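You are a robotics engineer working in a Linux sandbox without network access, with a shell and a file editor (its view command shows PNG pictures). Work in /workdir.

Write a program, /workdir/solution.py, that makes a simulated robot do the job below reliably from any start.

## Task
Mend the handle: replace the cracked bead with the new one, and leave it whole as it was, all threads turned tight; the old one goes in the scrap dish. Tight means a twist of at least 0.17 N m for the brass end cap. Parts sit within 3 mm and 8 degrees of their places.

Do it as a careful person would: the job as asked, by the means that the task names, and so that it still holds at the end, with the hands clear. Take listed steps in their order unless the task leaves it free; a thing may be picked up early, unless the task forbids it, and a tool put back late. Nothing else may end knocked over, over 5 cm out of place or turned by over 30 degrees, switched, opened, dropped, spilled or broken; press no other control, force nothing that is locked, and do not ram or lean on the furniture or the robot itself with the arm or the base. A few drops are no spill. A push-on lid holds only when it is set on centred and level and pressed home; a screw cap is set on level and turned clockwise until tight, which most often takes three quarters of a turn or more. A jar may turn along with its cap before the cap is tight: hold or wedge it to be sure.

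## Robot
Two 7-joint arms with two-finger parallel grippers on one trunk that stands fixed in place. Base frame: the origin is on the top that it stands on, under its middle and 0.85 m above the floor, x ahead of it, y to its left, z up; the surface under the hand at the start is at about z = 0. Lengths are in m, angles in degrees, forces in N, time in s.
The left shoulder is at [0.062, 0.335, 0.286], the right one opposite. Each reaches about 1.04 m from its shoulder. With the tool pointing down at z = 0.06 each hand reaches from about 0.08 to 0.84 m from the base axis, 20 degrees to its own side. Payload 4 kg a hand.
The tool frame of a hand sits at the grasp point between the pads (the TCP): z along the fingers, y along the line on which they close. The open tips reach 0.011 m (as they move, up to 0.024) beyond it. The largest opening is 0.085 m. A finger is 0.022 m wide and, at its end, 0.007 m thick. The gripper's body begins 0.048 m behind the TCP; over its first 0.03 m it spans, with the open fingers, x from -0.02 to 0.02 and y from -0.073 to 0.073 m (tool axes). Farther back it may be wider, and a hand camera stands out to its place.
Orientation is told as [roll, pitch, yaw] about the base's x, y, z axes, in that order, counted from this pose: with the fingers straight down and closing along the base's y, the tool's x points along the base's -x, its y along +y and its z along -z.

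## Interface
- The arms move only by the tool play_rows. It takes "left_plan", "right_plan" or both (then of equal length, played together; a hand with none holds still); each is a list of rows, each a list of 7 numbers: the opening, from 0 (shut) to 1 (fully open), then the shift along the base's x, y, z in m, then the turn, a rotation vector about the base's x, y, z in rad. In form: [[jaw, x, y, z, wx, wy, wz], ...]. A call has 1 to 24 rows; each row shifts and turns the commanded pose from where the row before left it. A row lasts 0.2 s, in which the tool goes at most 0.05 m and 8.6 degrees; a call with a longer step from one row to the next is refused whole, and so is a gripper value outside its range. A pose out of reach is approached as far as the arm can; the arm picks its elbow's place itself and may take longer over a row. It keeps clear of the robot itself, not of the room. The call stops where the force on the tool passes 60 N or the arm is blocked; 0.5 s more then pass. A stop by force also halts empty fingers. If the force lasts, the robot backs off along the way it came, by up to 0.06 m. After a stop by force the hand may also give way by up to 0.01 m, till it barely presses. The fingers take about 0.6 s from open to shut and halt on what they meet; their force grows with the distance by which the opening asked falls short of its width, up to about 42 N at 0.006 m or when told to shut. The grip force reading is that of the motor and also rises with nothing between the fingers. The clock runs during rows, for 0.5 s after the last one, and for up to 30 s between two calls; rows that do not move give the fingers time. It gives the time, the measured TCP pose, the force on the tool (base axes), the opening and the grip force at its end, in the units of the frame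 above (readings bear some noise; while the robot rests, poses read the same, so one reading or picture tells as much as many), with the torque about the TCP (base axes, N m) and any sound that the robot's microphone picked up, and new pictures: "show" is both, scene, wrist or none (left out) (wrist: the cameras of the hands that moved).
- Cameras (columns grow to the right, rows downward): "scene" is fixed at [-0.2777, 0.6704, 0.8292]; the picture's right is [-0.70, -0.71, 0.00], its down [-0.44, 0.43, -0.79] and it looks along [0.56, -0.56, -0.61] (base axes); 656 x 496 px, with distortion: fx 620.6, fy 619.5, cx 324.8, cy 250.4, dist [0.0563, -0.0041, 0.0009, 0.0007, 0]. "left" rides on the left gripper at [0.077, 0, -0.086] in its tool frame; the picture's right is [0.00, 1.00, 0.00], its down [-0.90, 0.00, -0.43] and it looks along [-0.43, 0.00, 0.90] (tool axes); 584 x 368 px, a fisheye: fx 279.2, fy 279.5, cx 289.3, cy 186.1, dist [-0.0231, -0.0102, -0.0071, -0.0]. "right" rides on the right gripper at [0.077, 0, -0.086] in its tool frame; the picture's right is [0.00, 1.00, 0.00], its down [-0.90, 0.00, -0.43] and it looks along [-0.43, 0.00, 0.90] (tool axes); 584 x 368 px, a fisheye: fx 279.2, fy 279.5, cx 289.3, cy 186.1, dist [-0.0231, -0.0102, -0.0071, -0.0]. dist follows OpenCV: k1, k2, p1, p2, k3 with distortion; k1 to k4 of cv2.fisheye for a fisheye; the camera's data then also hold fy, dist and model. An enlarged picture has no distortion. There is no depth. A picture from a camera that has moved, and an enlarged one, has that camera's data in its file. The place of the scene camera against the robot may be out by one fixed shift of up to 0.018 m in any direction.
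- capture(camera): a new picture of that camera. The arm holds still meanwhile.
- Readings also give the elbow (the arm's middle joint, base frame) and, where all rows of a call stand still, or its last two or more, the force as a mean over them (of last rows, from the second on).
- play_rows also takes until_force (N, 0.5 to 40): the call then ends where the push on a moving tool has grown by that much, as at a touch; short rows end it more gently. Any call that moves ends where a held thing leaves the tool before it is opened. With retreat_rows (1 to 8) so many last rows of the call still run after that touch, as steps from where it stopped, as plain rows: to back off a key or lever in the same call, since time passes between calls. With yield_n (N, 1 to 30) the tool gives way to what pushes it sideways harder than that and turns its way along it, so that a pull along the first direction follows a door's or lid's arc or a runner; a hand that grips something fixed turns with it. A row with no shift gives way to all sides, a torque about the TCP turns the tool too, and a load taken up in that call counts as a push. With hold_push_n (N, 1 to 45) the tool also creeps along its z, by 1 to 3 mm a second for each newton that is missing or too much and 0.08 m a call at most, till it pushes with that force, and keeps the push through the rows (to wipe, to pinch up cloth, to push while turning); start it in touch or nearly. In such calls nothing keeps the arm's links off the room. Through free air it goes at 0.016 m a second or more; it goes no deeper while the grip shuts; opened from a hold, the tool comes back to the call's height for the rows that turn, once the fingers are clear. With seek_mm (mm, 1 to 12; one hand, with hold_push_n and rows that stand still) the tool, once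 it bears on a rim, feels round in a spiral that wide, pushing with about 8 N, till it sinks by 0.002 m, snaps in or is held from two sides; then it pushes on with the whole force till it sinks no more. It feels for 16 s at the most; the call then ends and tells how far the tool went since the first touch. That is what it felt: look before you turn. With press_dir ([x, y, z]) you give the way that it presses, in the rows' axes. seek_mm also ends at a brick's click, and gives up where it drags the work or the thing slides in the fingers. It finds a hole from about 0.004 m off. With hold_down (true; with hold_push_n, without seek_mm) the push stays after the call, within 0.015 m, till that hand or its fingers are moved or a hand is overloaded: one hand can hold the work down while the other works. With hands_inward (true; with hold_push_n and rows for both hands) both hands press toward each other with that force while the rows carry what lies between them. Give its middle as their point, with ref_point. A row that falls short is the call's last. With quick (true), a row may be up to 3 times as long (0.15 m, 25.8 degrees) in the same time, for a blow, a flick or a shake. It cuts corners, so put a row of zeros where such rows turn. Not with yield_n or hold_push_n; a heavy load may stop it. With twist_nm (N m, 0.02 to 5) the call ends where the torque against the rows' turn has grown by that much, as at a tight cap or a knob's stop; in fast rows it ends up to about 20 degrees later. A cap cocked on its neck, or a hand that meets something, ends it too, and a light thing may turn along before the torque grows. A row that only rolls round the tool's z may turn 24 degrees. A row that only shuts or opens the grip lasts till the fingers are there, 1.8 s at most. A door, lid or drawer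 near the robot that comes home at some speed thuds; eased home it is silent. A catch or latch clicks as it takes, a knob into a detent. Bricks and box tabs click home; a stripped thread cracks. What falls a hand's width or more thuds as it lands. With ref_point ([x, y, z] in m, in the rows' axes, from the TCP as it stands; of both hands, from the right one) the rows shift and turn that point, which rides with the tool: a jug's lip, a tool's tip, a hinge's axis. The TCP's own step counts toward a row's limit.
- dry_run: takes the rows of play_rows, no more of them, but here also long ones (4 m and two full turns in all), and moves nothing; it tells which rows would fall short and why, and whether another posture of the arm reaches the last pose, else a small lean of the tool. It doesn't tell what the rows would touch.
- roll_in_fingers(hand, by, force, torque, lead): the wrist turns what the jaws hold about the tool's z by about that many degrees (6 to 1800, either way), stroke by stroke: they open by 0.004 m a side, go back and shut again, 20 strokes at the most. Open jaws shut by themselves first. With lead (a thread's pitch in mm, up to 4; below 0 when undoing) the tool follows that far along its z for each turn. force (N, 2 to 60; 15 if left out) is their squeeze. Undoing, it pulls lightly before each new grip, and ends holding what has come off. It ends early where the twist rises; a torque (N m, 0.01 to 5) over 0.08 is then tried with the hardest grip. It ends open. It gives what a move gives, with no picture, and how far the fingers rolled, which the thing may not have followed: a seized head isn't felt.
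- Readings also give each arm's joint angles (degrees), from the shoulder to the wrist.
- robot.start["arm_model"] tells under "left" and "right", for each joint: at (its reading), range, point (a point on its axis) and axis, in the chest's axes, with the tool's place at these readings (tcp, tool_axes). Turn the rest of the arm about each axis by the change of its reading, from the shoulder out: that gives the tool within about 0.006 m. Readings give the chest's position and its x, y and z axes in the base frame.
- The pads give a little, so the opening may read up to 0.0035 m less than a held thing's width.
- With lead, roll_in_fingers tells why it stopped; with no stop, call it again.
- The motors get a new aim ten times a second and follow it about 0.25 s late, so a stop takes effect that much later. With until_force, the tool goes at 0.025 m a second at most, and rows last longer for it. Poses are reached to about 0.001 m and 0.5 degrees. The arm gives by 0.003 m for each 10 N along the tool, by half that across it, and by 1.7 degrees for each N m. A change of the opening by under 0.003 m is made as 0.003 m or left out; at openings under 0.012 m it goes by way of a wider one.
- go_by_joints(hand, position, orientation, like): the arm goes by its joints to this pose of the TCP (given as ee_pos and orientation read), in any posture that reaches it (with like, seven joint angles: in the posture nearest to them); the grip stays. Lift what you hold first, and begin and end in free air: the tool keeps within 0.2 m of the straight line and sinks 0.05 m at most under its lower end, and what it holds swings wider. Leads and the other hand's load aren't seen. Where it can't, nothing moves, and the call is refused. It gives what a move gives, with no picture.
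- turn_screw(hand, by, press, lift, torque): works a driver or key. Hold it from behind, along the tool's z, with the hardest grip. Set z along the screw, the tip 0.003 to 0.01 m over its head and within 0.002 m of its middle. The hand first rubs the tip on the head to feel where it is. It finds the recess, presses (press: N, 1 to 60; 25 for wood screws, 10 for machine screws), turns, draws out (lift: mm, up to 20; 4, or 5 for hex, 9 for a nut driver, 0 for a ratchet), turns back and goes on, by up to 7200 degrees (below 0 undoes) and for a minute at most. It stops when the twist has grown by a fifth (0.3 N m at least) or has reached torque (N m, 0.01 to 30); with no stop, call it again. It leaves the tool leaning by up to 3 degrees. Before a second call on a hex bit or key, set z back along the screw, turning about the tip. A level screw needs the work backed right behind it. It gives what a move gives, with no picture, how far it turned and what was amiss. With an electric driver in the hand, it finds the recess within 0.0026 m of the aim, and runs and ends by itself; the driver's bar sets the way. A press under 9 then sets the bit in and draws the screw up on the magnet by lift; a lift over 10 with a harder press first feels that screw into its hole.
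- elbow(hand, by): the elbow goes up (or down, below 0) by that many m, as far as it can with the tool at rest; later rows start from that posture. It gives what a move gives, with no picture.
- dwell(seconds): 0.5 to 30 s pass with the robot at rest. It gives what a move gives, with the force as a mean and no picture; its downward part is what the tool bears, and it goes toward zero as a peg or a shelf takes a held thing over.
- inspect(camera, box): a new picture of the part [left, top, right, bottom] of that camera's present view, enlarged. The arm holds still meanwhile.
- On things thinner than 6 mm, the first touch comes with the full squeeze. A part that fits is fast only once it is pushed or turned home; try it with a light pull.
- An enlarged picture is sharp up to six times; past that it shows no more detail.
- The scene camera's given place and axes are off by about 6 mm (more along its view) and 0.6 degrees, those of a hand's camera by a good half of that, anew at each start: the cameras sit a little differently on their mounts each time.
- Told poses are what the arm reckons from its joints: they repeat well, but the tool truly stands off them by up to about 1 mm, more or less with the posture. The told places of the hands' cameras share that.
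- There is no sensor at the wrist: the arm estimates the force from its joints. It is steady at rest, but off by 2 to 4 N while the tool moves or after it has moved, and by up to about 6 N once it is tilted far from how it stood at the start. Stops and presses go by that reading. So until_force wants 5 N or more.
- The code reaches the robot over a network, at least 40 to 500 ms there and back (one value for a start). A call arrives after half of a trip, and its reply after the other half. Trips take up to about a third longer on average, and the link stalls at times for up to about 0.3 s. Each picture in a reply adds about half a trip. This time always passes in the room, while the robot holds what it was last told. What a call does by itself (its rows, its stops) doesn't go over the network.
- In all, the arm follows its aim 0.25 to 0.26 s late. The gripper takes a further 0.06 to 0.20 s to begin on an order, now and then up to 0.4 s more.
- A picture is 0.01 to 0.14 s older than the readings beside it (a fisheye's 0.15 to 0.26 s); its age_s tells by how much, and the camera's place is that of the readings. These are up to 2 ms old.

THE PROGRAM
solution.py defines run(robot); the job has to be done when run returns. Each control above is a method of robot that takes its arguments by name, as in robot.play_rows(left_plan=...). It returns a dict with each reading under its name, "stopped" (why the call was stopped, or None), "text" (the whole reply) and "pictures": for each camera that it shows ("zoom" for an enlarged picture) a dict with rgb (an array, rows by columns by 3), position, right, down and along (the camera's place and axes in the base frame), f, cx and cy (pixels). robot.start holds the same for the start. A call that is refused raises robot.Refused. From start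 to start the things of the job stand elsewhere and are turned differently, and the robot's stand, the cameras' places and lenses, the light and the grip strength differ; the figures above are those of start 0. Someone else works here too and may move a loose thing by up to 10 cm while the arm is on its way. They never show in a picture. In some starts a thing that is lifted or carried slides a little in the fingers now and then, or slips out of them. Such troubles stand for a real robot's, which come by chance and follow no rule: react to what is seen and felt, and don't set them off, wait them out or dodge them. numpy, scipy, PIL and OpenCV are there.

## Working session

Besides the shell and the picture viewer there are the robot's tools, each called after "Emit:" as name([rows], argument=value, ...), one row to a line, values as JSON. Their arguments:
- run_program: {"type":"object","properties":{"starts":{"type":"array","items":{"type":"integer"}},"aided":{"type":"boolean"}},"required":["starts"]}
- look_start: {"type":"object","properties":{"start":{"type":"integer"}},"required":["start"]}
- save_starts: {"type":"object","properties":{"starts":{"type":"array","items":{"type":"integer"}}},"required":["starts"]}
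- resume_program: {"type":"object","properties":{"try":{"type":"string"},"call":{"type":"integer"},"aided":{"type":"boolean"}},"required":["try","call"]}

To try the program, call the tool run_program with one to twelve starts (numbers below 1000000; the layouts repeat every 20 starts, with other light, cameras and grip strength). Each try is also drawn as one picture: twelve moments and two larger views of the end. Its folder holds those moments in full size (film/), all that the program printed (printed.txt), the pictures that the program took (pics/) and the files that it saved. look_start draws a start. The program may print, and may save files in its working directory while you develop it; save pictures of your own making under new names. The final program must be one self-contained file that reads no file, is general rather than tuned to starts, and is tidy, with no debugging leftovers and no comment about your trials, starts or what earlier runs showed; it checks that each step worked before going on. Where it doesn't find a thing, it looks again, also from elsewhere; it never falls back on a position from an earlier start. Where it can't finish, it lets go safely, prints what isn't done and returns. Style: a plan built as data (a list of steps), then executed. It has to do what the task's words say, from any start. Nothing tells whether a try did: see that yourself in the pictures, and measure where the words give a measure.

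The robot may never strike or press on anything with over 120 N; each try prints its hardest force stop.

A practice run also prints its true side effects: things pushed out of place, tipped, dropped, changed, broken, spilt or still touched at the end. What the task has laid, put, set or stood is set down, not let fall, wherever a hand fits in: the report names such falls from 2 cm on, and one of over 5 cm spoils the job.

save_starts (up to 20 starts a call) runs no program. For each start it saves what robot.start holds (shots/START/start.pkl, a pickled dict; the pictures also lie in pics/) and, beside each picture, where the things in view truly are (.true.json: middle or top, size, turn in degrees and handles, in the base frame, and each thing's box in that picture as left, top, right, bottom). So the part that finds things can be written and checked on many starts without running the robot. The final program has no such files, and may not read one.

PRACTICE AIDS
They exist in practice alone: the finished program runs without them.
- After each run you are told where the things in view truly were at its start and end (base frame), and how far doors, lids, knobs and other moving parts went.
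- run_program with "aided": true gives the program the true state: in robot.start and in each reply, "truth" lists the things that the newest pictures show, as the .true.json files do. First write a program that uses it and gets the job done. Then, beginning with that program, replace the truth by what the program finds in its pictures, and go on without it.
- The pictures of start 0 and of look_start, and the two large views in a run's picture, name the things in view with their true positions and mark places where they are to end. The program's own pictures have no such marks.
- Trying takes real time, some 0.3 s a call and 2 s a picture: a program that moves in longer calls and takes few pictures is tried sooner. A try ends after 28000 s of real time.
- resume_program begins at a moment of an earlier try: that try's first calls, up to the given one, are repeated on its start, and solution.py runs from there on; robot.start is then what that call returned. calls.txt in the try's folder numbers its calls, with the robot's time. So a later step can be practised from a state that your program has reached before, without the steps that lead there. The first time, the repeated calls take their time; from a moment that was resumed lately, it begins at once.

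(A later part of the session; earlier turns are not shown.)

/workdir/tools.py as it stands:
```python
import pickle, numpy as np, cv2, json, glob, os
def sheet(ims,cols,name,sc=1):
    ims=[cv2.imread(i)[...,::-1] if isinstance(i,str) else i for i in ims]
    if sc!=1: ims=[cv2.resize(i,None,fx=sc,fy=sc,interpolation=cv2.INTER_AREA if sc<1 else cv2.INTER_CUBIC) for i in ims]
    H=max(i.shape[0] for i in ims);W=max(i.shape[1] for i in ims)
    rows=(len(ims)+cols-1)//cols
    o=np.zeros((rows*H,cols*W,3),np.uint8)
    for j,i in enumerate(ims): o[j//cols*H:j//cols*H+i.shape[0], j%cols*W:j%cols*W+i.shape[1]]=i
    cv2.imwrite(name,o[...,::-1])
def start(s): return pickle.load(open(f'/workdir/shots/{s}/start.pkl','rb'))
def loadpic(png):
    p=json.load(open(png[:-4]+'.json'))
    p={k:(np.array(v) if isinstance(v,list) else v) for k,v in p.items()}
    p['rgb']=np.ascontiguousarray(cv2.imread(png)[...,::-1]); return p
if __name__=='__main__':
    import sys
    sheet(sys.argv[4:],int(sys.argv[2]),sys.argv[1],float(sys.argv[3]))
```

Emit:
run_program(starts=[4,5,6,11,18,19], aided=true)

```text
start 4: the program ran to its end; ended at 35 s after 32 calls; force stops 0; side effects: bead yellow is still touched; picture: runs/010_start4/film.png
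truly, at the start (base frame, m): brown bead middle [0.208, 0.0, 0.081], turned -90.0 degrees; orange bead middle [0.208, 0.0, 0.102], turned -90.0 degrees; new bead middle [0.051, 0.083, 0.011], turned 114.0 degrees; green bead middle [0.208, 0.0, 0.144], turned -90.0 degrees; teal bead middle [0.208, 0.0, 0.165], turned -90.0 degrees; blue bead middle [0.208, 0.0, 0.186], turned -90.0 degrees; purple bead middle [0.208, 0.0, 0.207], turned -90.0 degrees; brass end cap middle [0.208, 0.0, 0.235], turned -90.0 degrees; cracked bead middle [0.208, 0.0, 0.123], turned -90.0 degrees; scrap dish top [0.238, -0.14, 0.013], turned -90.0 degrees; eyelet press lever middle [0.395, -0.48, 0.299], turned to -0.0 degrees (shut 0.0, open 50.0); eyelet press ram middle [0.42, -0.48, 0.109], slid to -0.0 (shut 0.0, open 0.022); label printer power switch middle [0.64, -0.21, 0.073], turned to -7.0 degrees (shut -7.0, open 7.0); label printer print button middle [0.64, -0.305, 0.07], slid to -0.0 (shut 0.0, open 0.002); scrap dish middle [0.238, -0.14, 0.019], turned -90.0 degrees; bag handle leaflet middle [0.711, 0.28, 0.133], turned -91.0 degrees
truly, at the end (base frame, m): brown bead middle [0.208, 0.0, 0.081], turned -90.0 degrees; orange bead middle [0.208, 0.0, 0.102], turned -90.0 degrees; new bead middle [0.051, 0.084, 0.06], turned 113.0 degrees; green bead middle [0.208, 0.0, 0.144], turned -90.0 degrees; teal bead middle [0.208, 0.0, 0.165], turned -90.0 degrees; blue bead middle [0.208, 0.0, 0.186], turned -90.0 degrees; purple bead middle [0.208, 0.0, 0.207], turned -90.0 degrees; brass end cap middle [0.208, 0.0, 0.235], turned -90.0 degrees; cracked bead middle [0.208, 0.0, 0.123], turned -90.0 degrees; scrap dish top [0.238, -0.14, 0.013], turned -90.0 degrees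; handle vice middle [0.212, 0.0, 0.119], turned -90.0 degrees; mending board middle [0.208, 0.0, 0.005], turned -90.0 degrees; work table second drawer middle [0.125, 0.145, -0.146], slid to 0.0 (shut 0.0, open 0.296); eyelet press lever middle [0.395, -0.48, 0.299], turned to -0.0 degrees (shut 0.0, open 50.0); scrap dish middle [0.238, -0.14, 0.019], turned -90.0 degrees; eyelet press ram middle [0.42, -0.48, 0.109], slid to -0.0 (shut 0.0, open 0.022)
truly, parts that move: eyelet press lever turns from 0 (shut) to 50 (open) degrees: -0 at the start, -0 to -0 on the way, -0 at the end; eyelet press ram slides from 0 (shut) to 22 (open) mm: -0 at the start, -0 to -0 on the way, -0 at the end; label printer power switch turns from -7 (shut) to 7 (open) degrees: -7 at the start, -7 to -7 on the way, -7 at the end; label printer print button slides from 0 (shut) to 2 (open) mm: -0 at the start, -0 to -0 on the way, -0 at the end; work table second drawer slides from 0 (shut) to 296 (open) mm: 0 at the start, 0 to 0 on the way, 0 at the end

start 5: the program ran to its end; ended at 48 s after 32 calls; force stops 0; side effects: bead yellow is still touched; picture: runs/010_start5/film.png
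truly, at the start (base frame, m): brown bead middle [0.208, 0.0, 0.081], turned -90.0 degrees; orange bead middle [0.208, 0.0, 0.102], turned -90.0 degrees; new bead middle [0.15, 0.207, 0.02], turned 68.0 degrees; green bead middle [0.208, 0.0, 0.144], turned -90.0 degrees; teal bead middle [0.208, 0.0, 0.165], turned -90.0 degrees; blue bead middle [0.208, 0.0, 0.186], turned -90.0 degrees; purple bead middle [0.208, 0.0, 0.207], turned -90.0 degrees; brass end cap middle [0.208, 0.0, 0.235], turned -90.0 degrees; cracked bead middle [0.208, 0.0, 0.123], turned -90.0 degrees; scrap dish top [0.238, -0.14, 0.013], turned -90.0 degrees; eyelet press lever middle [0.395, -0.48, 0.299], turned to -0.0 degrees (shut 0.0, open 50.0); label printer power switch middle [0.64, -0.21, 0.073], turned to -7.0 degrees (shut -7.0, open 7.0); label printer print button middle [0.64, -0.305, 0.07], slid to -0.0 (shut 0.0, open 0.002); parcel scale tare button middle [0.614, -0.095, 0.019], slid to -0.0 (shut 0.0, open 0.002); scrap dish middle [0.238, -0.14, 0.019], turned -90.0 degrees; label printer lid middle [0.717, -0.26, 0.095], turned to -0.0 degrees (shut 0.0, open 100.0)
truly, at the end (base frame, m): brown bead middle [0.208, 0.0, 0.081], turned -90.0 degrees; orange bead middle [0.208, 0.0, 0.102], turned -90.0 degrees; new bead middle [0.15, 0.207, 0.068], turned 67.0 degrees; green bead middle [0.208, 0.0, 0.144], turned -90.0 degrees; teal bead middle [0.208, 0.0, 0.165], turned -90.0 degrees; blue bead middle [0.208, 0.0, 0.186], turned -90.0 degrees; purple bead middle [0.208, 0.0, 0.207], turned -90.0 degrees; brass end cap middle [0.208, 0.0, 0.235], turned -90.0 degrees; cracked bead middle [0.208, 0.0, 0.123], turned -90.0 degrees; scrap dish top [0.238, -0.14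, 0.013], turned -90.0 degrees; handle vice middle [0.212, 0.0, 0.119], turned -90.0 degrees; mending board middle [0.208, 0.0, 0.005], turned -90.0 degrees; work table second drawer middle [0.125, 0.145, -0.146], slid to 0.0 (shut 0.0, open 0.296); eyelet press lever middle [0.395, -0.48, 0.299], turned to -0.0 degrees (shut 0.0, open 50.0); scrap dish middle [0.238, -0.14, 0.019], turned -90.0 degrees; ball of yarn middle [0.33, 0.58, 0.03], turned 90.0 degrees
truly, parts that move: eyelet press lever turns from 0 (shut) to 50 (open) degrees: -0 at the start, -0 to -0 on the way, -0 at the end; label printer power switch turns from -7 (shut) to 7 (open) degrees: -7 at the start, -7 to -7 on the way, -7 at the end; label printer print button slides from 0 (shut) to 2 (open) mm: -0 at the start, -0 to -0 on the way, -0 at the end; parcel scale tare button slides from 0 (shut) to 2 (open) mm: -0 at the start, -0 to -0 on the way, -0 at the end; label printer lid turns from 0 (shut) to 100 (open) degrees: -0 at the start, -0 to -0 on the way, -0 at the end; eyelet press ram slides from 0 (shut) to 22 (open) mm: -0 at the start, -0 to -0 on the way, -0 at the end; work table second drawer slides from 0 (shut) to 296 (open) mm: 0 at the start, 0 to 0 on the way, 0 at the end

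start 6: the program ran to its end; ended at 35 s after 32 calls; force stops 0; side effects: bead yellow is still touched; picture: runs/010_start6/film.png
truly, at the start (base frame, m): brown bead middle [0.208, 0.0, 0.081], turned -90.0 degrees; orange bead middle [0.208, 0.0, 0.102], turned -90.0 degrees; new bead middle [0.059, 0.073, 0.011], turned 137.0 degrees; green bead middle [0.208, 0.0, 0.144], turned -90.0 degrees; teal bead middle [0.208, 0.0, 0.165], turned -90.0 degrees; blue bead middle [0.208, 0.0, 0.186], turned -90.0 degrees; purple bead middle [0.208, 0.0, 0.207], turned -90.0 degrees; brass end cap middle [0.208, 0.0, 0.235], turned -90.0 degrees; cracked bead middle [0.208, 0.0, 0.123], turned -90.0 degrees; scrap dish top [0.238, -0.14, 0.013], turned -90.0 degrees; eyelet press lever middle [0.395, -0.48, 0.299], turned to -0.0 degrees (shut 0.0, open 50.0); label printer power switch middle [0.64, -0.21, 0.073], turned to -7.0 degrees (shut -7.0, open 7.0); eyelet press ram middle [0.42, -0.48, 0.109], slid to -0.0 (shut 0.0, open 0.022); label printer print button middle [0.64, -0.305, 0.07], slid to -0.0 (shut 0.0, open 0.002); scrap dish middle [0.238, -0.14, 0.019], turned -90.0 degrees; label printer lid middle [0.717, -0.26, 0.095], turned to -0.0 degrees (shut 0.0, open 100.0)
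truly, at the end (base frame, m): brown bead middle [0.208, 0.0, 0.081], turned -90.0 degrees; orange bead middle [0.208, 0.0, 0.102], turned -90.0 degrees; new bead middle [0.059, 0.073, 0.059], turned 137.0 degrees; green bead middle [0.208, 0.0, 0.144], turned -90.0 degrees; teal bead middle [0.208, 0.0, 0.165], turned -90.0 degrees; blue bead middle [0.208, 0.0, 0.186], turned -90.0 degrees; purple bead middle [0.208, 0.0, 0.207], turned -90.0 degrees; brass end cap middle [0.208, 0.0, 0.235], turned -90.0 degrees; cracked bead middle [0.208, 0.0, 0.123], turned -90.0 degrees; scrap dish top [0.238, -0.14, 0.013], turned -90.0 degrees; handle vice middle [0.212, 0.0, 0.119], turned -90.0 degrees; mending board middle [0.208, 0.0, 0.005], turned -90.0 degrees; work table second drawer middle [0.125, 0.145, -0.146], slid to 0.0 (shut 0.0, open 0.296); eyelet press lever middle [0.395, -0.48, 0.299], turned to -0.0 degrees (shut 0.0, open 50.0); scrap dish middle [0.238, -0.14, 0.019], turned -90.0 degrees; eyelet press ram middle [0.42, -0.48, 0.109], slid to -0.0 (shut 0.0, open 0.022)
truly, parts that move: eyelet press lever turns from 0 (shut) to 50 (open) degrees: -0 at the start, -0 to -0 on the way, -0 at the end; label printer power switch turns from -7 (shut) to 7 (open) degrees: -7 at the start, -7 to -7 on the way, -7 at the end; eyelet press ram slides from 0 (shut) to 22 (open) mm: -0 at the start, -0 to -0 on the way, -0 at the end; label printer print button slides from 0 (shut) to 2 (open) mm: -0 at the start, -0 to -0 on the way, -0 at the end; label printer lid turns from 0 (shut) to 100 (open) degrees: -0 at the start, -0 to -0 on the way, -0 at the end; work table second drawer slides from 0 (shut) to 296 (open) mm: 0 at the start, 0 to 0 on the way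, 0 at the end

start 11: the program ran to its end; ended at 33 s after 32 calls; force stops 0; side effects: bead yellow is still touched; picture: runs/010_start11/film.png
truly, at the start (base frame, m): brown bead middle [0.208, 0.0, 0.081], turned -90.0 degrees; orange bead middle [0.208, 0.0, 0.102], turned -90.0 degrees; new bead middle [0.139, 0.256, 0.011], turned 103.0 degrees; green bead middle [0.208, 0.0, 0.144], turned -90.0 degrees; teal bead middle [0.208, 0.0, 0.165], turned -90.0 degrees; blue bead middle [0.208, 0.0, 0.186], turned -90.0 degrees; purple bead middle [0.208, 0.0, 0.207], turned -90.0 degrees; brass end cap middle [0.208, 0.0, 0.235], turned -90.0 degrees; cracked bead middle [0.208, 0.0, 0.123], turned -90.0 degrees; scrap dish top [0.238, -0.14, 0.013], turned -90.0 degrees; eyelet press lever middle [0.395, -0.48, 0.299], turned to -0.0 degrees (shut 0.0, open 50.0); scrap dish middle [0.238, -0.14, 0.019], turned -90.0 degrees; handle vice middle [0.212, 0.0, 0.119], turned -90.0 degrees; mending board middle [0.208, 0.0, 0.005], turned -90.0 degrees; label printer power switch middle [0.64, -0.21, 0.073], turned to -7.0 degrees (shut -7.0, open 7.0)
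truly, at the end (base frame, m): brown bead middle [0.208, 0.0, 0.081], turned -90.0 degrees; orange bead middle [0.208, 0.0, 0.102], turned -90.0 degrees; new bead middle [0.139, 0.256, 0.06], turned 103.0 degrees; green bead middle [0.208, 0.0, 0.144], turned -90.0 degrees; teal bead middle [0.208, 0.0, 0.165], turned -90.0 degrees; blue bead middle [0.208, 0.0, 0.186], turned -90.0 degrees; purple bead middle [0.208, 0.0, 0.207], turned -90.0 degrees; brass end cap middle [0.208, 0.0, 0.235], turned -90.0 degrees; cracked bead middle [0.208, 0.0, 0.123], turned -90.0 degrees; scrap dish top [0.238, -0.14, 0.013], turned -90.0 degrees; handle vice middle [0.212, 0.0, 0.119], turned -90.0 degrees; eyelet press lever middle [0.395, -0.48, 0.299], turned to -0.0 degrees (shut 0.0, open 50.0); mending board middle [0.208, 0.0, 0.005], turned -90.0 degrees; ball of yarn middle [0.33, 0.58, 0.03], turned 90.0 degrees; skein middle [0.08, 0.66, 0.017], turned 110.0 degrees; scrap dish middle [0.238, -0.14, 0.019], turned -90.0 degrees
truly, parts that move: eyelet press lever turns from 0 (shut) to 50 (open) degrees: -0 at the start, -0 to -0 on the way, -0 at the end; label printer power switch turns from -7 (shut) to 7 (open) degrees: -7 at the start, -7 to -7 on the way, -7 at the end; eyelet press ram slides from 0 (shut) to 22 (open) mm: -0 at the start, -0 to -0 on the way, -0 at the end

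start 18: the program ran to its end; ended at 28 s after 23 calls; force stops 0; side effects: none; picture: runs/010_start18/film.png
truly, at the start (base frame, m): brown bead middle [0.65, 0.242, 0.081], turned -180.0 degrees; orange bead middle [0.65, 0.242, 0.102], turned 180.0 degrees; new bead middle [0.69, 0.427, 0.011], turned 27.0 degrees; green bead middle [0.65, 0.242, 0.144], turned -180.0 degrees; teal bead middle [0.65, 0.242, 0.165], turned -180.0 degrees; blue bead middle [0.65, 0.242, 0.186], turned -180.0 degrees; purple bead middle [0.65, 0.242, 0.207], turned -180.0 degrees; brass end cap middle [0.65, 0.242, 0.235], turned -180.0 degrees; cracked bead middle [0.65, 0.242, 0.123], turned 180.0 degrees; scrap dish top [0.51, 0.212, 0.013], turned 180.0 degrees; eyelet press lever middle [0.17, 0.055, 0.299], turned to -0.0 degrees (shut 0.0, open 50.0); eyelet press ram middle [0.17, 0.03, 0.109], slid to -0.0 (shut 0.0, open 0.022); label printer print button middle [0.345, -0.19, 0.07], slid to -0.0 (shut 0.0, open 0.002); label printer power switch middle [0.44, -0.19, 0.073], turned to -7.0 degrees (shut -7.0, open 7.0); label printer lid middle [0.39, -0.266, 0.095], turned to -0.0 degrees (shut 0.0, open 100.0)
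truly, at the end (base frame, m): brown bead middle [0.65, 0.242, 0.081], turned -180.0 degrees; orange bead middle [0.65, 0.242, 0.102], turned -180.0 degrees; new bead middle [0.69, 0.427, 0.011], turned 27.0 degrees; green bead middle [0.65, 0.242, 0.144], turned -180.0 degrees; teal bead middle [0.65, 0.242, 0.165], turned -180.0 degrees; blue bead middle [0.65, 0.242, 0.186], turned -180.0 degrees; purple bead middle [0.65, 0.242, 0.207], turned -180.0 degrees; brass end cap middle [0.65, 0.242, 0.235], turned 180.0 degrees; cracked bead middle [0.65, 0.242, 0.123], turned -180.0 degrees; scrap dish top [0.51, 0.212, 0.013], turned -180.0 degrees; handle vice middle [0.65, 0.238, 0.119], turned -180.0 degrees; mending board middle [0.65, 0.242, 0.005], turned -180.0 degrees; scrap dish middle [0.51, 0.212, 0.019], turned -180.0 degrees; label printer plug middle [0.23, -0.399, 0.12], turned -180.0 degrees; label printer lid middle [0.39, -0.266, 0.095], turned to -0.0 degrees (shut 0.0, open 100.0)
truly, parts that move: eyelet press lever turns from 0 (shut) to 50 (open) degrees: -0 at the start, -0 to -0 on the way, -0 at the end; eyelet press ram slides from 0 (shut) to 22 (open) mm: -0 at the start, -0 to -0 on the way, -0 at the end; label printer print button slides from 0 (shut) to 2 (open) mm: -0 at the start, -0 to -0 on the way, -0 at the end; label printer power switch turns from -7 (shut) to 7 (open) degrees: -7 at the start, -7 to -7 on the way, -7 at the end; label printer lid turns from 0 (shut) to 100 (open) degrees: -0 at the start, -0 to -0 on the way, -0 at the end; work table second drawer slides from 0 (shut) to 296 (open) mm: 0 at the start, 0 to 0 on the way, 0 at the end

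start 19: the program ran to its end; ended at 24 s after 23 calls; force stops 0; side effects: none; picture: runs/010_start19/film.png
truly, at the start (base frame, m): brown bead middle [0.208, 0.0, 0.081], turned -90.0 degrees; orange bead middle [0.208, 0.0, 0.102], turned -90.0 degrees; new bead middle [0.071, 0.054, 0.014], turned -90.0 degrees; green bead middle [0.208, 0.0, 0.144], turned -90.0 degrees; teal bead middle [0.208, 0.0, 0.165], turned -90.0 degrees; blue bead middle [0.208, 0.0, 0.186], turned -90.0 degrees; purple bead middle [0.208, 0.0, 0.207], turned -90.0 degrees; brass end cap middle [0.208, 0.0, 0.235], turned -90.0 degrees; cracked bead middle [0.208, 0.0, 0.123], turned -90.0 degrees; scrap dish top [0.238, -0.14, 0.013], turned -90.0 degrees; eyelet press lever middle [0.395, -0.48, 0.299], turned to -0.0 degrees (shut 0.0, open 50.0); scrap dish middle [0.238, -0.14, 0.019], turned -90.0 degrees; handle vice middle [0.212, 0.0, 0.119], turned -90.0 degrees; eyelet press ram middle [0.42, -0.48, 0.109], slid to -0.0 (shut 0.0, open 0.022)
truly, at the end (base frame, m): brown bead middle [0.208, 0.0, 0.081], turned -90.0 degrees; orange bead middle [0.208, 0.0, 0.102], turned -90.0 degrees; new bead middle [0.071, 0.054, 0.014], turned -90.0 degrees; green bead middle [0.208, 0.0, 0.144], turned -90.0 degrees; teal bead middle [0.208, 0.0, 0.165], turned -90.0 degrees; blue bead middle [0.208, 0.0, 0.186], turned -90.0 degrees; purple bead middle [0.208, 0.0, 0.207], turned -90.0 degrees; brass end cap middle [0.208, 0.0, 0.235], turned -90.0 degrees; cracked bead middle [0.208, 0.0, 0.123], turned -90.0 degrees; scrap dish top [0.238, -0.14, 0.013], turned -90.0 degrees; eyelet press lever middle [0.395, -0.48, 0.299], turned to -0.0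 degrees (shut 0.0, open 50.0); handle vice middle [0.212, 0.0, 0.119], turned -90.0 degrees; mending board middle [0.208, 0.0, 0.005], turned -90.0 degrees; scrap dish middle [0.238, -0.14, 0.019], turned -90.0 degrees; eyelet press ram middle [0.42, -0.48, 0.109], slid to -0.0 (shut 0.0, open 0.022)
truly, parts that move: eyelet press lever turns from 0 (shut) to 50 (open) degrees: -0 at the start, -0 to -0 on the way, -0 at the end; eyelet press ram slides from 0 (shut) to 22 (open) mm: -0 at the start, -0 to -0 on the way, -0 at the end; work table second drawer slides from 0 (shut) to 296 (open) mm: 0 at the start, 0 to 0 on the way, 0 at the end
```

```bash
cd /workdir
python3 - <<'EOF'
from tools import *
D={s:pickle.load(open(f'runs/010_start{s}/data.pkl','rb')) for s in (4,5,6,11,18,19)}
ims=[D[s][n]['pic']['rgb'] for n in('fingers','newfar','cap_held') for s in D]
ims+=[D[s]['new_held']['pic']['rgb'] for s in(4,5,6,11)]+[D[s]['cap_high']['pic']['rgb'] for s in(5,6)]
sheet(ims,6,'view/a.png',0.52)
EOF
```

```text
(no output)
```

View /workdir/view/a.png

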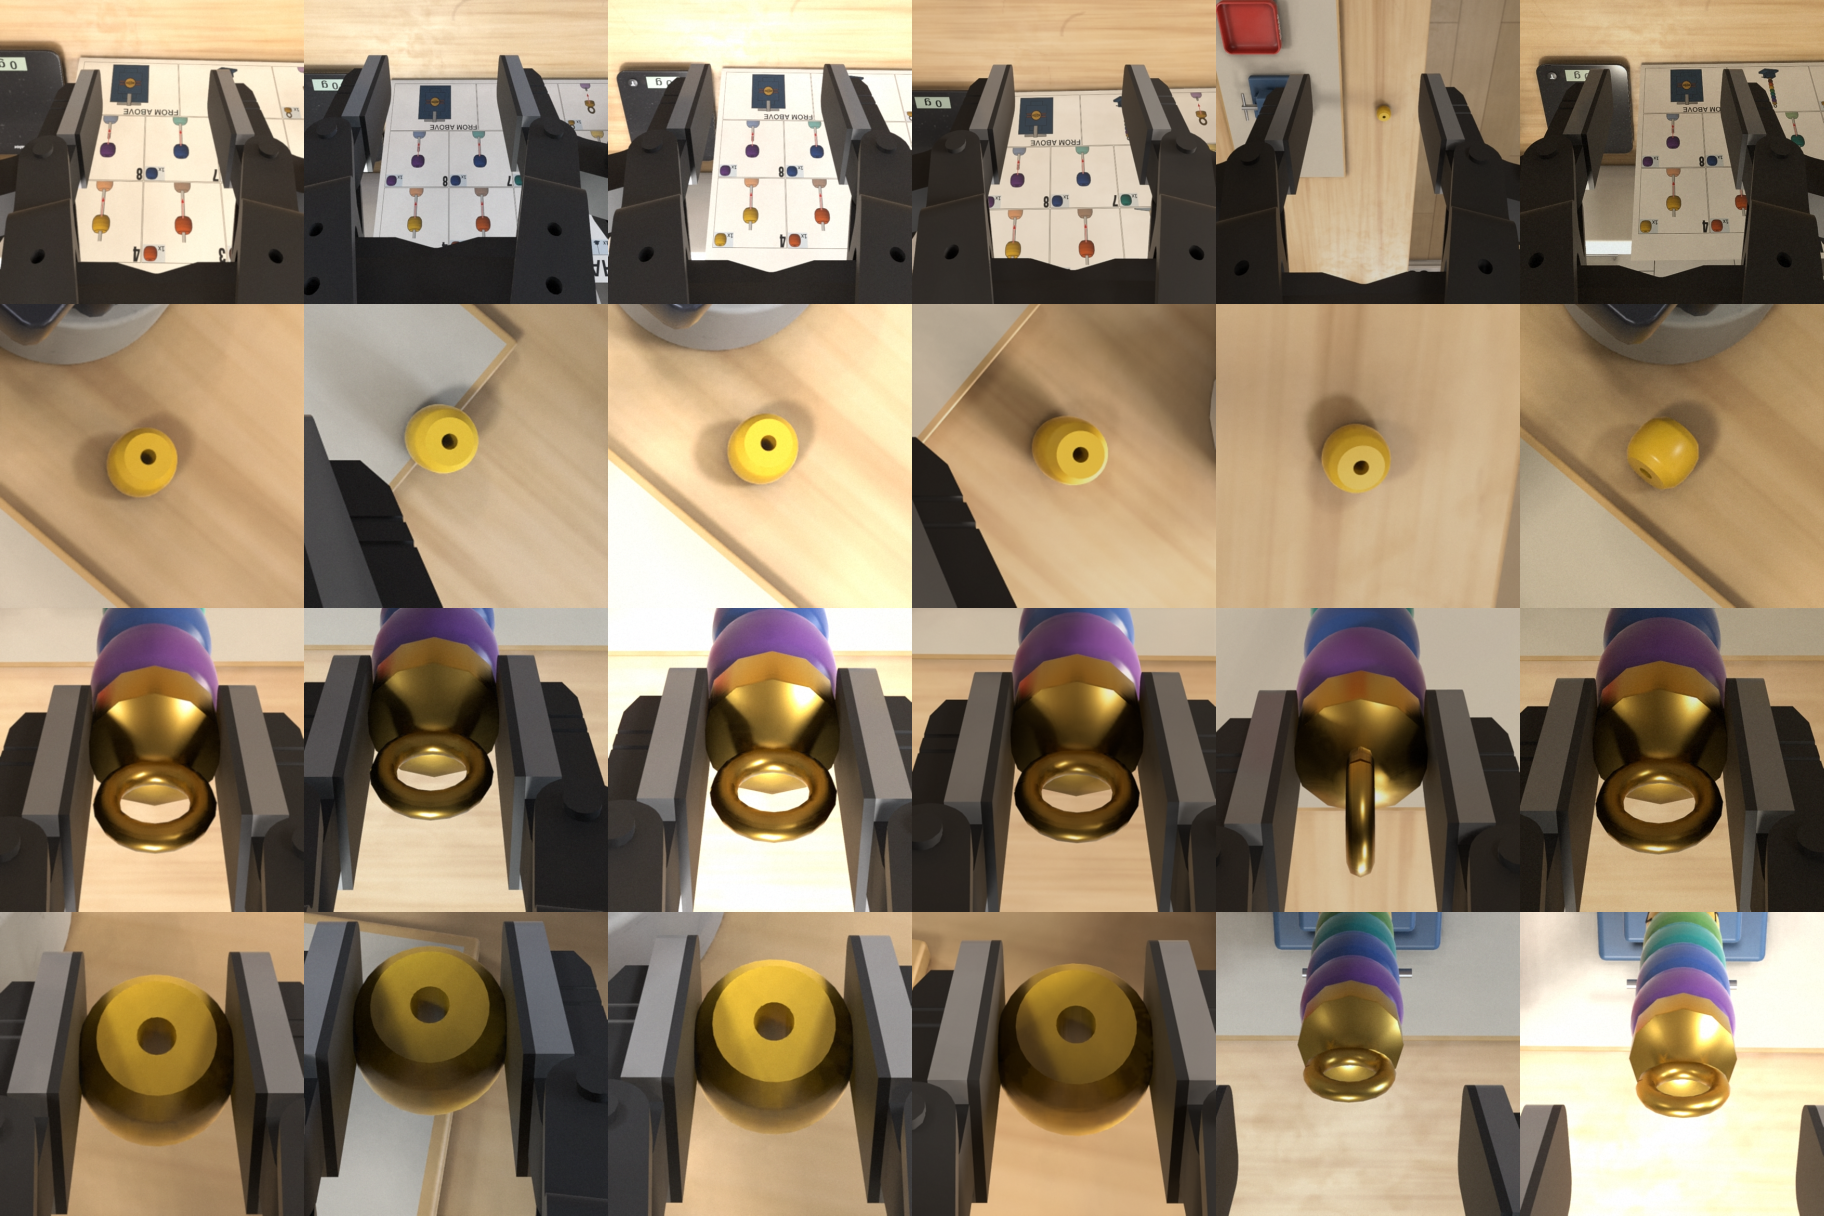

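```bash
mkdir -p /workdir/src; cd /workdir; cat > src/a_geometry.py <<'EOF'
"""Mend a bead handle: swap its cracked bead for the new one and screw the end cap back on tight.

The job is a list of steps (see make_plan) that Job carries out one by one. Every part is
located by fitting its known outline to enlarged pictures of the hand's camera, and every step
checks its own outcome before the next one begins. Lengths are in metres, angles in degrees.
"""
from dataclasses import dataclass

import cv2
import numpy as np
from scipy.spatial.transform import Rotation

UP = np.array([0.0, 0.0, 1.0])
FLAT = np.array([1.0, 1.0, 0.0])


class Trouble(Exception):
    """A try at a step did not work out."""


# ---------------------------------------------------------------- geometry

def norm(v):
    return np.linalg.norm(v, axis=-1)


def unit(v):
    v = np.asarray(v, float)
    return v / (norm(v)[..., None] + 1e-12)


def angle(a, b):
    return np.degrees(np.arccos(np.clip(np.sum(unit(a) * unit(b), -1), -1, 1)))


def turn(axis, degrees):
    return Rotation.from_rotvec(unit(axis) * np.radians(degrees)).as_matrix()


def turn_onto(a, b):
    """The smallest rotation that takes direction a to direction b."""
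    return turn(np.cross(a, b), angle(a, b))


def turn_between(rot_a, rot_b):
    """The rotation vector (rad, base axes) from one orientation to another."""
    return Rotation.from_matrix(rot_b @ rot_a.T).as_rotvec()


def frame_along(axis):
    """Some frame whose z is the given axis."""
    z = unit(axis)
    x = unit(np.cross(np.eye(3)[np.argmin(np.abs(z))], z))
    return np.column_stack([x, np.cross(z, x), z])


def tool_frame(heading, lean):
    """Fingers leaning from straight down toward a heading; with lean > 0 the camera is on top."""
    return turn(UP, heading) @ turn([0, -1, 0], lean) @ np.diag([1.0, -1.0, -1.0])


FINGERS_DOWN = tool_frame(180, 0)


def circle(radius, height, count):
    a = np.linspace(0, 2 * np.pi, count, endpoint=False)
    return np.column_stack([radius * np.cos(a), radius * np.sin(a), np.full(count, height)])


def line(a, b, count):
    return np.linspace(np.asarray(a, float), np.asarray(b, float), count)


class Camera:
    """A picture with its camera's model; shift corrects the camera's told place."""

    def __init__(self, picture, shift=0.0):
        self.picture = picture
        self.rgb = picture["rgb"]
        self.size = np.array(self.rgb.shape[1::-1])
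        self.origin = np.asarray(picture["position"], float) + shift
        self.axes = np.array([picture[k] for k in ("right", "down", "along")], float)
        self.focal = np.array([picture["f"], picture.get("fy", picture["f"])])
        self.middle = np.array([picture["cx"], picture["cy"]])
        self.model = picture.get("model")
        self.dist = np.asarray(picture.get("dist", np.zeros(5)), float)

    def project(self, points):
        local = (np.asarray(points) - self.origin) @ self.axes.T
        k = self.dist
        if self.model == "fisheye":
            off_axis = norm(local[..., :2]) + 1e-12
            t = np.arctan2(off_axis, local[..., 2])
            bent = np.where(t < 1.3, t * np.polyval([*k[3::-1], 1], t * t), 10)
            flat = local[..., :2] * (bent / off_axis)[..., None]
        else:
            flat = local[..., :2] / np.maximum(local[..., 2:], 1e-3)
            if self.model:
                r2 = np.minimum(np.sum(flat ** 2, -1), 2)
                flat = flat * np.polyval([k[4], k[1], k[0], 1], r2)[..., None]
        return self.middle + self.focal * flat

    def ray(self, pixel):
        flat = ((np.asarray(pixel, float) - self.middle) / self.focal).reshape(1, 1, 2)
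        if self.model == "fisheye":
            flat = cv2.fisheye.undistortPoints(flat, np.eye(3), self.dist[:4])
        elif self.model:
            flat = cv2.undistortPoints(flat, np.eye(3), self.dist)
        return unit(np.append(flat.ravel(), 1) @ self.axes)

    def on_level(self, pixel, z):
        """Where a pixel's ray meets the level z; far away if it never does."""
        ray = self.ray(pixel)
        return self.origin + ray * (z - self.origin[2]) / min(ray[2], -1e-3)

    def scale(self, point):
        """Pixels per metre at a point."""
        local = (point - self.origin) @ self.axes.T
        return self.focal[0] / (norm(local) if self.model == "fisheye" else max(local[2], 1e-3))

    def shows(self, points, margin=0):
        pixels = self.project(points)
        return np.all((pixels >= margin) & (pixels <= self.size - 1 - margin), -1)

    def sample(self, image, points):
        """An image of this picture's size, read where the points appear; zero outside it."""
        return sample(image, self.project(points))


def sample(image, pixels):
    grid = pixels.reshape(-1, pixels.shape[-2], 2).astype(np.float32)
    values = cv2.remap(image, grid, None, cv2.INTER_LINEAR)
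    return values.reshape(pixels.shape[:-1] + image.shape[2:])


EOF
cat > src/c_fit.py <<'EOF'
# ---------------------------------------------------------------- fitting outlines to pictures

@dataclass
class Fit:
    centre: np.ndarray
    frame: np.ndarray
    score: float = 0.0

    @property
    def axis(self):
        return self.frame[:, 2]


class Edges:
    """Lays the outline of a known shape onto the edges of an enlarged picture.

    A shape is a function (camera, centre, frame) -> (points on its visible edges, their tangents).
    """

    def __init__(self, camera, near):
        self.camera = camera
        self.mm = camera.scale(near) / 1000
        smooth = cv2.GaussianBlur(np.sqrt(camera.rgb.astype(np.float32) + 4), (0, 0), 1.4)
        self.dx, self.dy = (cv2.Sobel(smooth, cv2.CV_32F, i, 1 - i, scale=1 / 8) for i in (1, 0))
        self.grain = 2.5 * np.median(norm(self.dx)) + 0.02

    def outline(self, shape, fit):
        points, tangents = shape(self.camera, fit.centre, fit.frame)
        pixels = self.camera.project(points)
        along = unit(self.camera.project(points + 1e-5 * tangents) - pixels)
        return points, pixels, along[:, ::-1] * [1, -1]

    def slope(self, pixels, normals):
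        """How steeply the colour changes across, rather than along, an outline."""
        dx, dy = sample(self.dx, pixels), sample(self.dy, pixels)
        nx, ny = normals[:, :1], normals[:, 1:]
        return np.maximum(norm(dx * nx + dy * ny) - 0.7 * norm(dx * ny - dy * nx), 0)

    def support(self, slope):
        return slope ** 2 / (slope ** 2 + self.grain ** 2)

    def profiles(self, pixels, normals, offsets):
        return self.slope(pixels + offsets[:, None, None] * normals, normals)

    def rough_score(self, shape, fit, slack_mm):
        _, pixels, normals = self.outline(shape, fit)
        offsets = np.linspace(-1, 1, 7)
        support = self.support(self.profiles(pixels, normals, offsets * slack_mm * self.mm))
        return np.mean(np.max(support * (1 - 0.3 * offsets[:, None] ** 2), 0))

    def slide(self, shape, fit, reach_mm, count=3):
        """The best few places for the outline when it is only slid across the picture."""
        _, pixels, normals = self.outline(shape, fit)
        steps = np.arange(-reach_mm * self.mm, reach_mm * self.mm + 1, 3.0)
        shifts = np.stack(np.meshgrid(steps, steps), -1).reshape(-1, 2)
        scores = self.support(self.slope(pixels + shifts[:, None], normals)).mean(1)
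        found = []
        for _ in range(count):
            shift = shifts[np.argmax(scores)]
            scores[norm(shifts - shift) < self.mm] = -1
            found.append(Fit(fit.centre + shift @ self.camera.axes[:2] / self.mm / 1000, fit.frame))
        return found

    def refine(self, shape, fit, spread, swing=0.0, start_mm=0.7):
        """Move and turn a shape onto the nearest edges.

        spread (m, per base axis) and swing (degrees, about the shape's own axes) say how far
        from its given pose the shape is expected to be.
        """
        doubt = np.concatenate([np.ones(3) * spread, np.ones(3) * np.radians(swing)]) + 1e-9
        change = np.zeros(6)
        now = fit
        for width in np.geomspace(max(start_mm * self.mm, 1.5), 1.5, 9):
            points, pixels, normals = self.outline(shape, now)
            offset, weight = self.nearest_edges(pixels, normals, width)
            motions = [*np.eye(3), *(np.cross(a, points - now.centre) for a in now.frame.T)]
            jacobian = np.column_stack([
                np.sum((self.camera.project(points + 1e-5 * m) - pixels) * normals, 1) / 1e-5
                for m in motions]) * doubt
            weighted = jacobian.T * weight / (2.0 * width) ** 2
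            change += doubt * np.linalg.solve(weighted @ jacobian + np.eye(6),
                                              weighted @ offset - change / doubt)
            now = Fit(fit.centre + change[:3], fit.frame @ Rotation.from_rotvec(change[3:]).as_matrix())
        _, pixels, normals = self.outline(shape, now)
        now.score = float(self.nearest_edges(pixels, normals, 1.8)[1].mean())
        return now

    def nearest_edges(self, pixels, normals, width):
        """For each outline point: the offset to its likeliest edge, and that edge's weight."""
        reach = int(2.5 * width) + 2
        offsets = np.arange(-reach, reach + 1.0)
        slope = self.profiles(pixels, normals, offsets)
        before, here, after = slope[:-2], slope[1:-1], slope[2:]
        peak = (here >= before) & (here > after)
        place = offsets[1:-1, None] + peak * 0.5 * (before - after) / np.minimum(before - 2 * here + after, -1e-9)
        weight = peak * self.support(here) * np.exp(-0.5 * (place / width) ** 2)
        best = np.argmax(weight * np.sqrt(here), 0), np.arange(len(pixels))
        return place[best], weight[best]


def silhouette(camera, cloud, count):
    """Evenly spaced points, with tangents, around the outline of a convex body."""
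    pixels = camera.project(cloud).astype(np.float32)
    hull = cv2.convexHull(pixels, returnPoints=False).ravel()
    hull = np.append(hull, hull[0])
    run = np.append(0, np.cumsum(norm(np.diff(pixels[hull], axis=0))))
    at = np.linspace(0, run[-1], count, endpoint=False)
    points = np.column_stack([np.interp(at, run, cloud[hull, k]) for k in range(3)])
    return loop(points)


def loop(points):
    return points, unit(np.roll(points, -1, 0) - np.roll(points, 1, 0))


def joined(*edges):
    return tuple(np.concatenate(column) for column in zip(*edges))


def kept(edge, mask):
    return edge[0][mask], edge[1][mask]


EOF
python3 - <<'EOF'
from tools import *
exec(open('src/a_geometry.py').read()); exec(open('src/c_fit.py').read())
from scipy.optimize import minimize
D={s:pickle.load(open(f'runs/010_start{s}/data.pkl','rb')) for s in (4,5,6,11,18,19)}
items=[D[s][n] for s in D for n in('fingers','fingersR')]
print([d['opening'] for d in items])
def mk(w,t1,t2,z0,z1):
    def shape(cam,c,F):
        E=[]
        for s in(-1,1):
            def seg(a,b,n):
                P=line(a,b,n)*[1,s,1]; E.append((c+P@F.T,np.tile(F@unit(P[1]-P[0]),(n,1))))
            h=w/2
            seg([.011,h+t1,z0+.001],[.011,h+t1,z1-.003],20)
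            seg([.011,h+t2,z0+.001],[.011,h+t2,z1-.003],20)
            seg([-.011,h,z0+.002],[-.011,h,z1-.004],20)
            seg([.011,h+t1+.0007,z0],[.011,h+t2-.0007,z0],10)
            seg([.0105,h+.0007,z1],[.0105,h+t2-.0007,z1],10)
            seg([-.011,h+.0003,z0],[-.011,h+.002,z0],4)
        return joined(*E)
    return shape
ims=[]
for d in items[:3]:
    cam=Camera(d['pic']); e=Edges(cam,d['pos']); sh=mk(d['opening'],.0013,.0072,-.0165,.020)
    f=max((e.refine(sh,g,0.005) for g in e.slide(sh,Fit(d['pos'],d['R']),8)),key=lambda f:f.score)
    print(d['R'].T@(f.centre-d['pos']),f.score)
    im=cv2.resize(np.uint8(255*(cam.rgb/255.)**.7),None,fx=2,fy=2,interpolation=cv2.INTER_CUBIC)
    for u in e.outline(sh,f)[1]: cv2.circle(im,tuple(np.int32((u*2+.5)*16)),24,(255,0,0),-1,cv2.LINE_AA,4)
    ims.append(im[180:820,120:520])
sheet(ims,3,'view/a.png',1.2)
EOF
```

```text
[0.0423, 0.0423, 0.0428, 0.0423, 0.0428, 0.0423, 0.0429, 0.0426, 0.0425, 0.0425, 0.0427, 0.0423]
[0.00034155 0.00063422 0.00071282] 0.6742659586285269
[-0.00186511  0.0004672  -0.00205824] 0.5916488554368668
[ 0.00352978 -0.0039994   0.00328288] 0.5679031453513743
```

View /workdir/view/a.png

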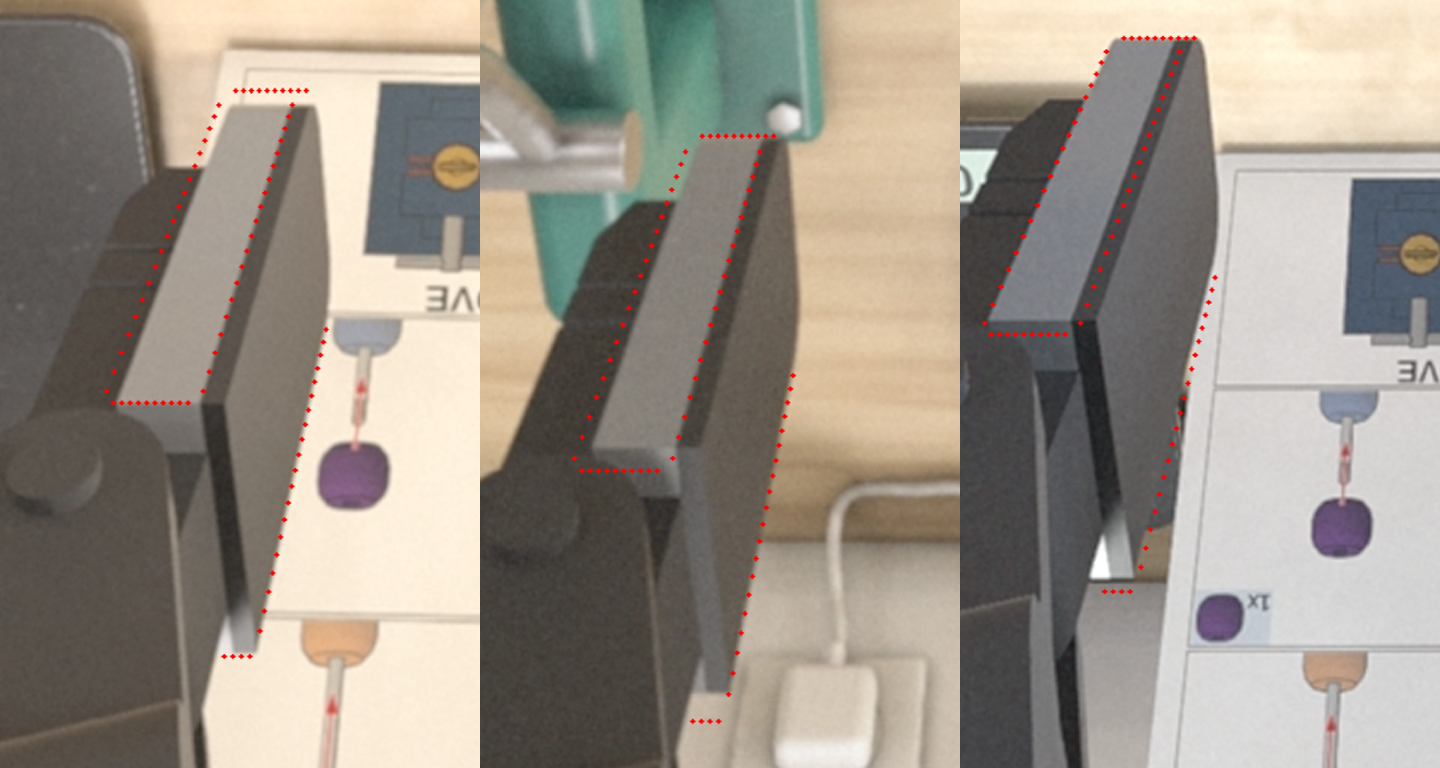

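```bash
cd /workdir
cat > exp/tune_fingers.py <<'EOF'
from tools import *
exec(open('src/a_geometry.py').read()); exec(open('src/c_fit.py').read())
from scipy.optimize import minimize
np.set_printoptions(precision=2,suppress=True,linewidth=160)
D={s:pickle.load(open(f'runs/010_start{s}/data.pkl','rb')) for s in (4,5,6,11,18,19)}
items=[D[s][n] for s in D for n in('fingers','fingersR')]
def mk(w,p):
    t0,t1,t2,z0,z1,z2,xw=np.array(p)*1e-3
    def shape(cam,c,F):
        E=[]
        for s in(-1,1):
            def seg(a,b,n):
                P=line(a,b,n)*[1,s,1]; E.append((c+P@F.T,np.tile(F@unit(P[1]-P[0]),(n,1))))
            h=w/2+t0
            seg([xw,h+t1,z0+.001],[xw,h+t1,z1-.002],20)
            seg([xw,h+t2,z0+.001],[xw,h+t2,z1-.002],20)
            seg([-xw,h,z0+.002],[-xw,h,z1-.003],20)
            seg([xw,h+t1+.0007,z0],[xw,h+t2-.0007,z0],10)
            seg([xw,h+.0007,z1],[xw,h+t2-.0007,z1],10)
            seg([-xw,h+.0003,z0],[-xw,h+.002,z0],4)
            seg([.007,h,z2],[-.005,h,z2],10)
            seg([.009,h,z0],[-.009,h,z0],10)
        return joined(*E)
    return shape
E=[Edges(Camera(d['pic']),d['pos']) for d in items]
def fitall(p):
    out=[]
    for d,e in zip(items,E):
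        sh=mk(d['opening'],p)
        out.append(max((e.refine(sh,g,0.005) for k in(-6,-3,0,3,6) for g in e.slide(sh,Fit(d['pos']+k*1e-3*e.camera.axes[2],d['R']),8,1)),key=lambda f:f.score))
    return out
p=np.array([0,1.4,6.6,-16,18.5,21,11.])
for it in range(3):
    F=fitall(p)
    def cost(q): return -np.mean([e.refine(mk(d['opening'],[*q,11]),f,0.005,start_mm=0.25).score for d,e,f in list(zip(items,E,F))[::2]])
    q=p[:6].copy()
    for st in(0.3,0.1):
        for k in range(6):
            c=[q+np.eye(6)[k]*st*j for j in(-2,-1,0,1,2)]; q=min(c,key=cost)
    p[:6]=q; print(p,cost(q))
F=fitall(p)
O=np.array([d['R'].T@(f.centre-d['pos'])*1e3 for d,f in zip(items,F)])
print(np.c_[O,[f.score for f in F]],O.mean(0))
ims=[]
for d,e,f in list(zip(items,E,F))[1:9:2]:
    im=cv2.resize(np.uint8(255*(e.camera.rgb/255.)**.7),None,fx=2,fy=2,interpolation=cv2.INTER_CUBIC)
    for u in e.outline(mk(d['opening'],p),f)[1]: cv2.circle(im,tuple(np.int32((u*2+.5)*16)),24,(255,0,0),-1,cv2.LINE_AA,4)
    ims.append(im[180:820,700:1080])
sheet(ims,4,'view/a.png',1)
EOF
time PYTHONPATH=. python3 exp/tune_fingers.py
```

```text
Traceback (most recent call last):
  File "/workdir/exp/tune_fingers.py", line 1, in <module>
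    from tools import *
  File "/workdir/tools.py", line 1, in <module>
    import pickle, numpy as np, cv2, json, glob, os
ModuleNotFoundError: No module named 'cv2'

real	0m0.109s
user	0m0.150s
sys	0m0.021s
```

View /workdir/view/a.png

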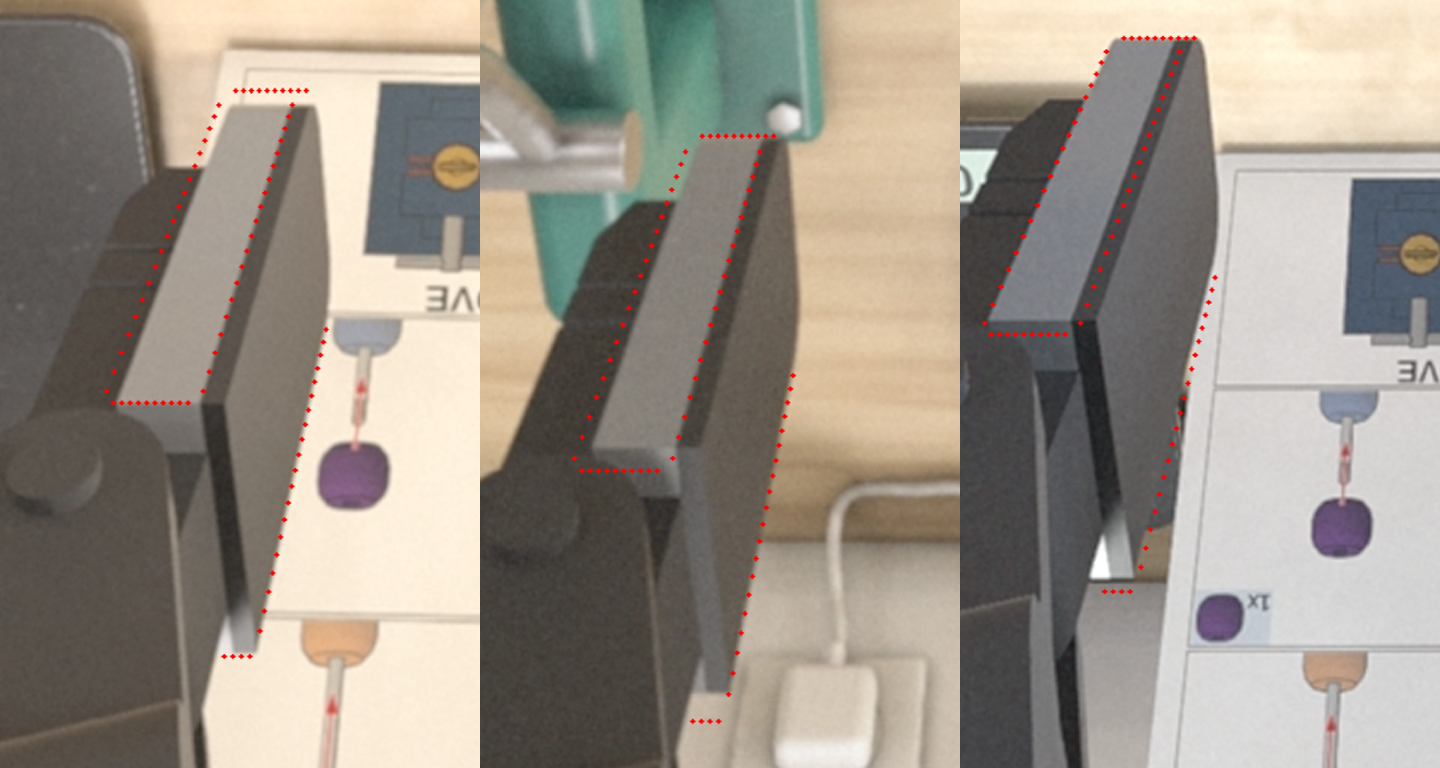

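```bash
cd /workdir; time python3 - < exp/tune_fingers.py
```

```text
[  0.2   1.5   6.6 -15.6  18.5  21.8  11. ] -0.9272849466670658
[  0.2   1.5   6.6 -15.6  18.5  22.   11. ] -0.9275833346714868
[  0.2   1.5   6.6 -15.6  18.5  21.9  11. ] -0.9275431728364522
[[-0.51  0.69  0.64  0.96]
 [-2.62  0.52 -0.4   0.91]
 [ 3.84 -4.15  3.33  0.94]
 [-1.16 -1.99 -2.22  0.92]
 [ 2.75  2.14 -0.51  0.92]
 [-3.27 -1.89  2.15  0.86]
 [ 1.63  1.78  0.88  0.94]
 [-7.38  2.86  5.58  0.94]
 [-1.3  -0.94 -0.46  0.92]
 [-0.61 -0.78  4.18  0.93]
 [ 1.16 -2.29 -0.82  0.89]
 [-1.39  0.17  2.47  0.94]] [-0.74 -0.32  1.24]
real	0m19.325s
user	0m19.331s
sys	0m0.725s
```

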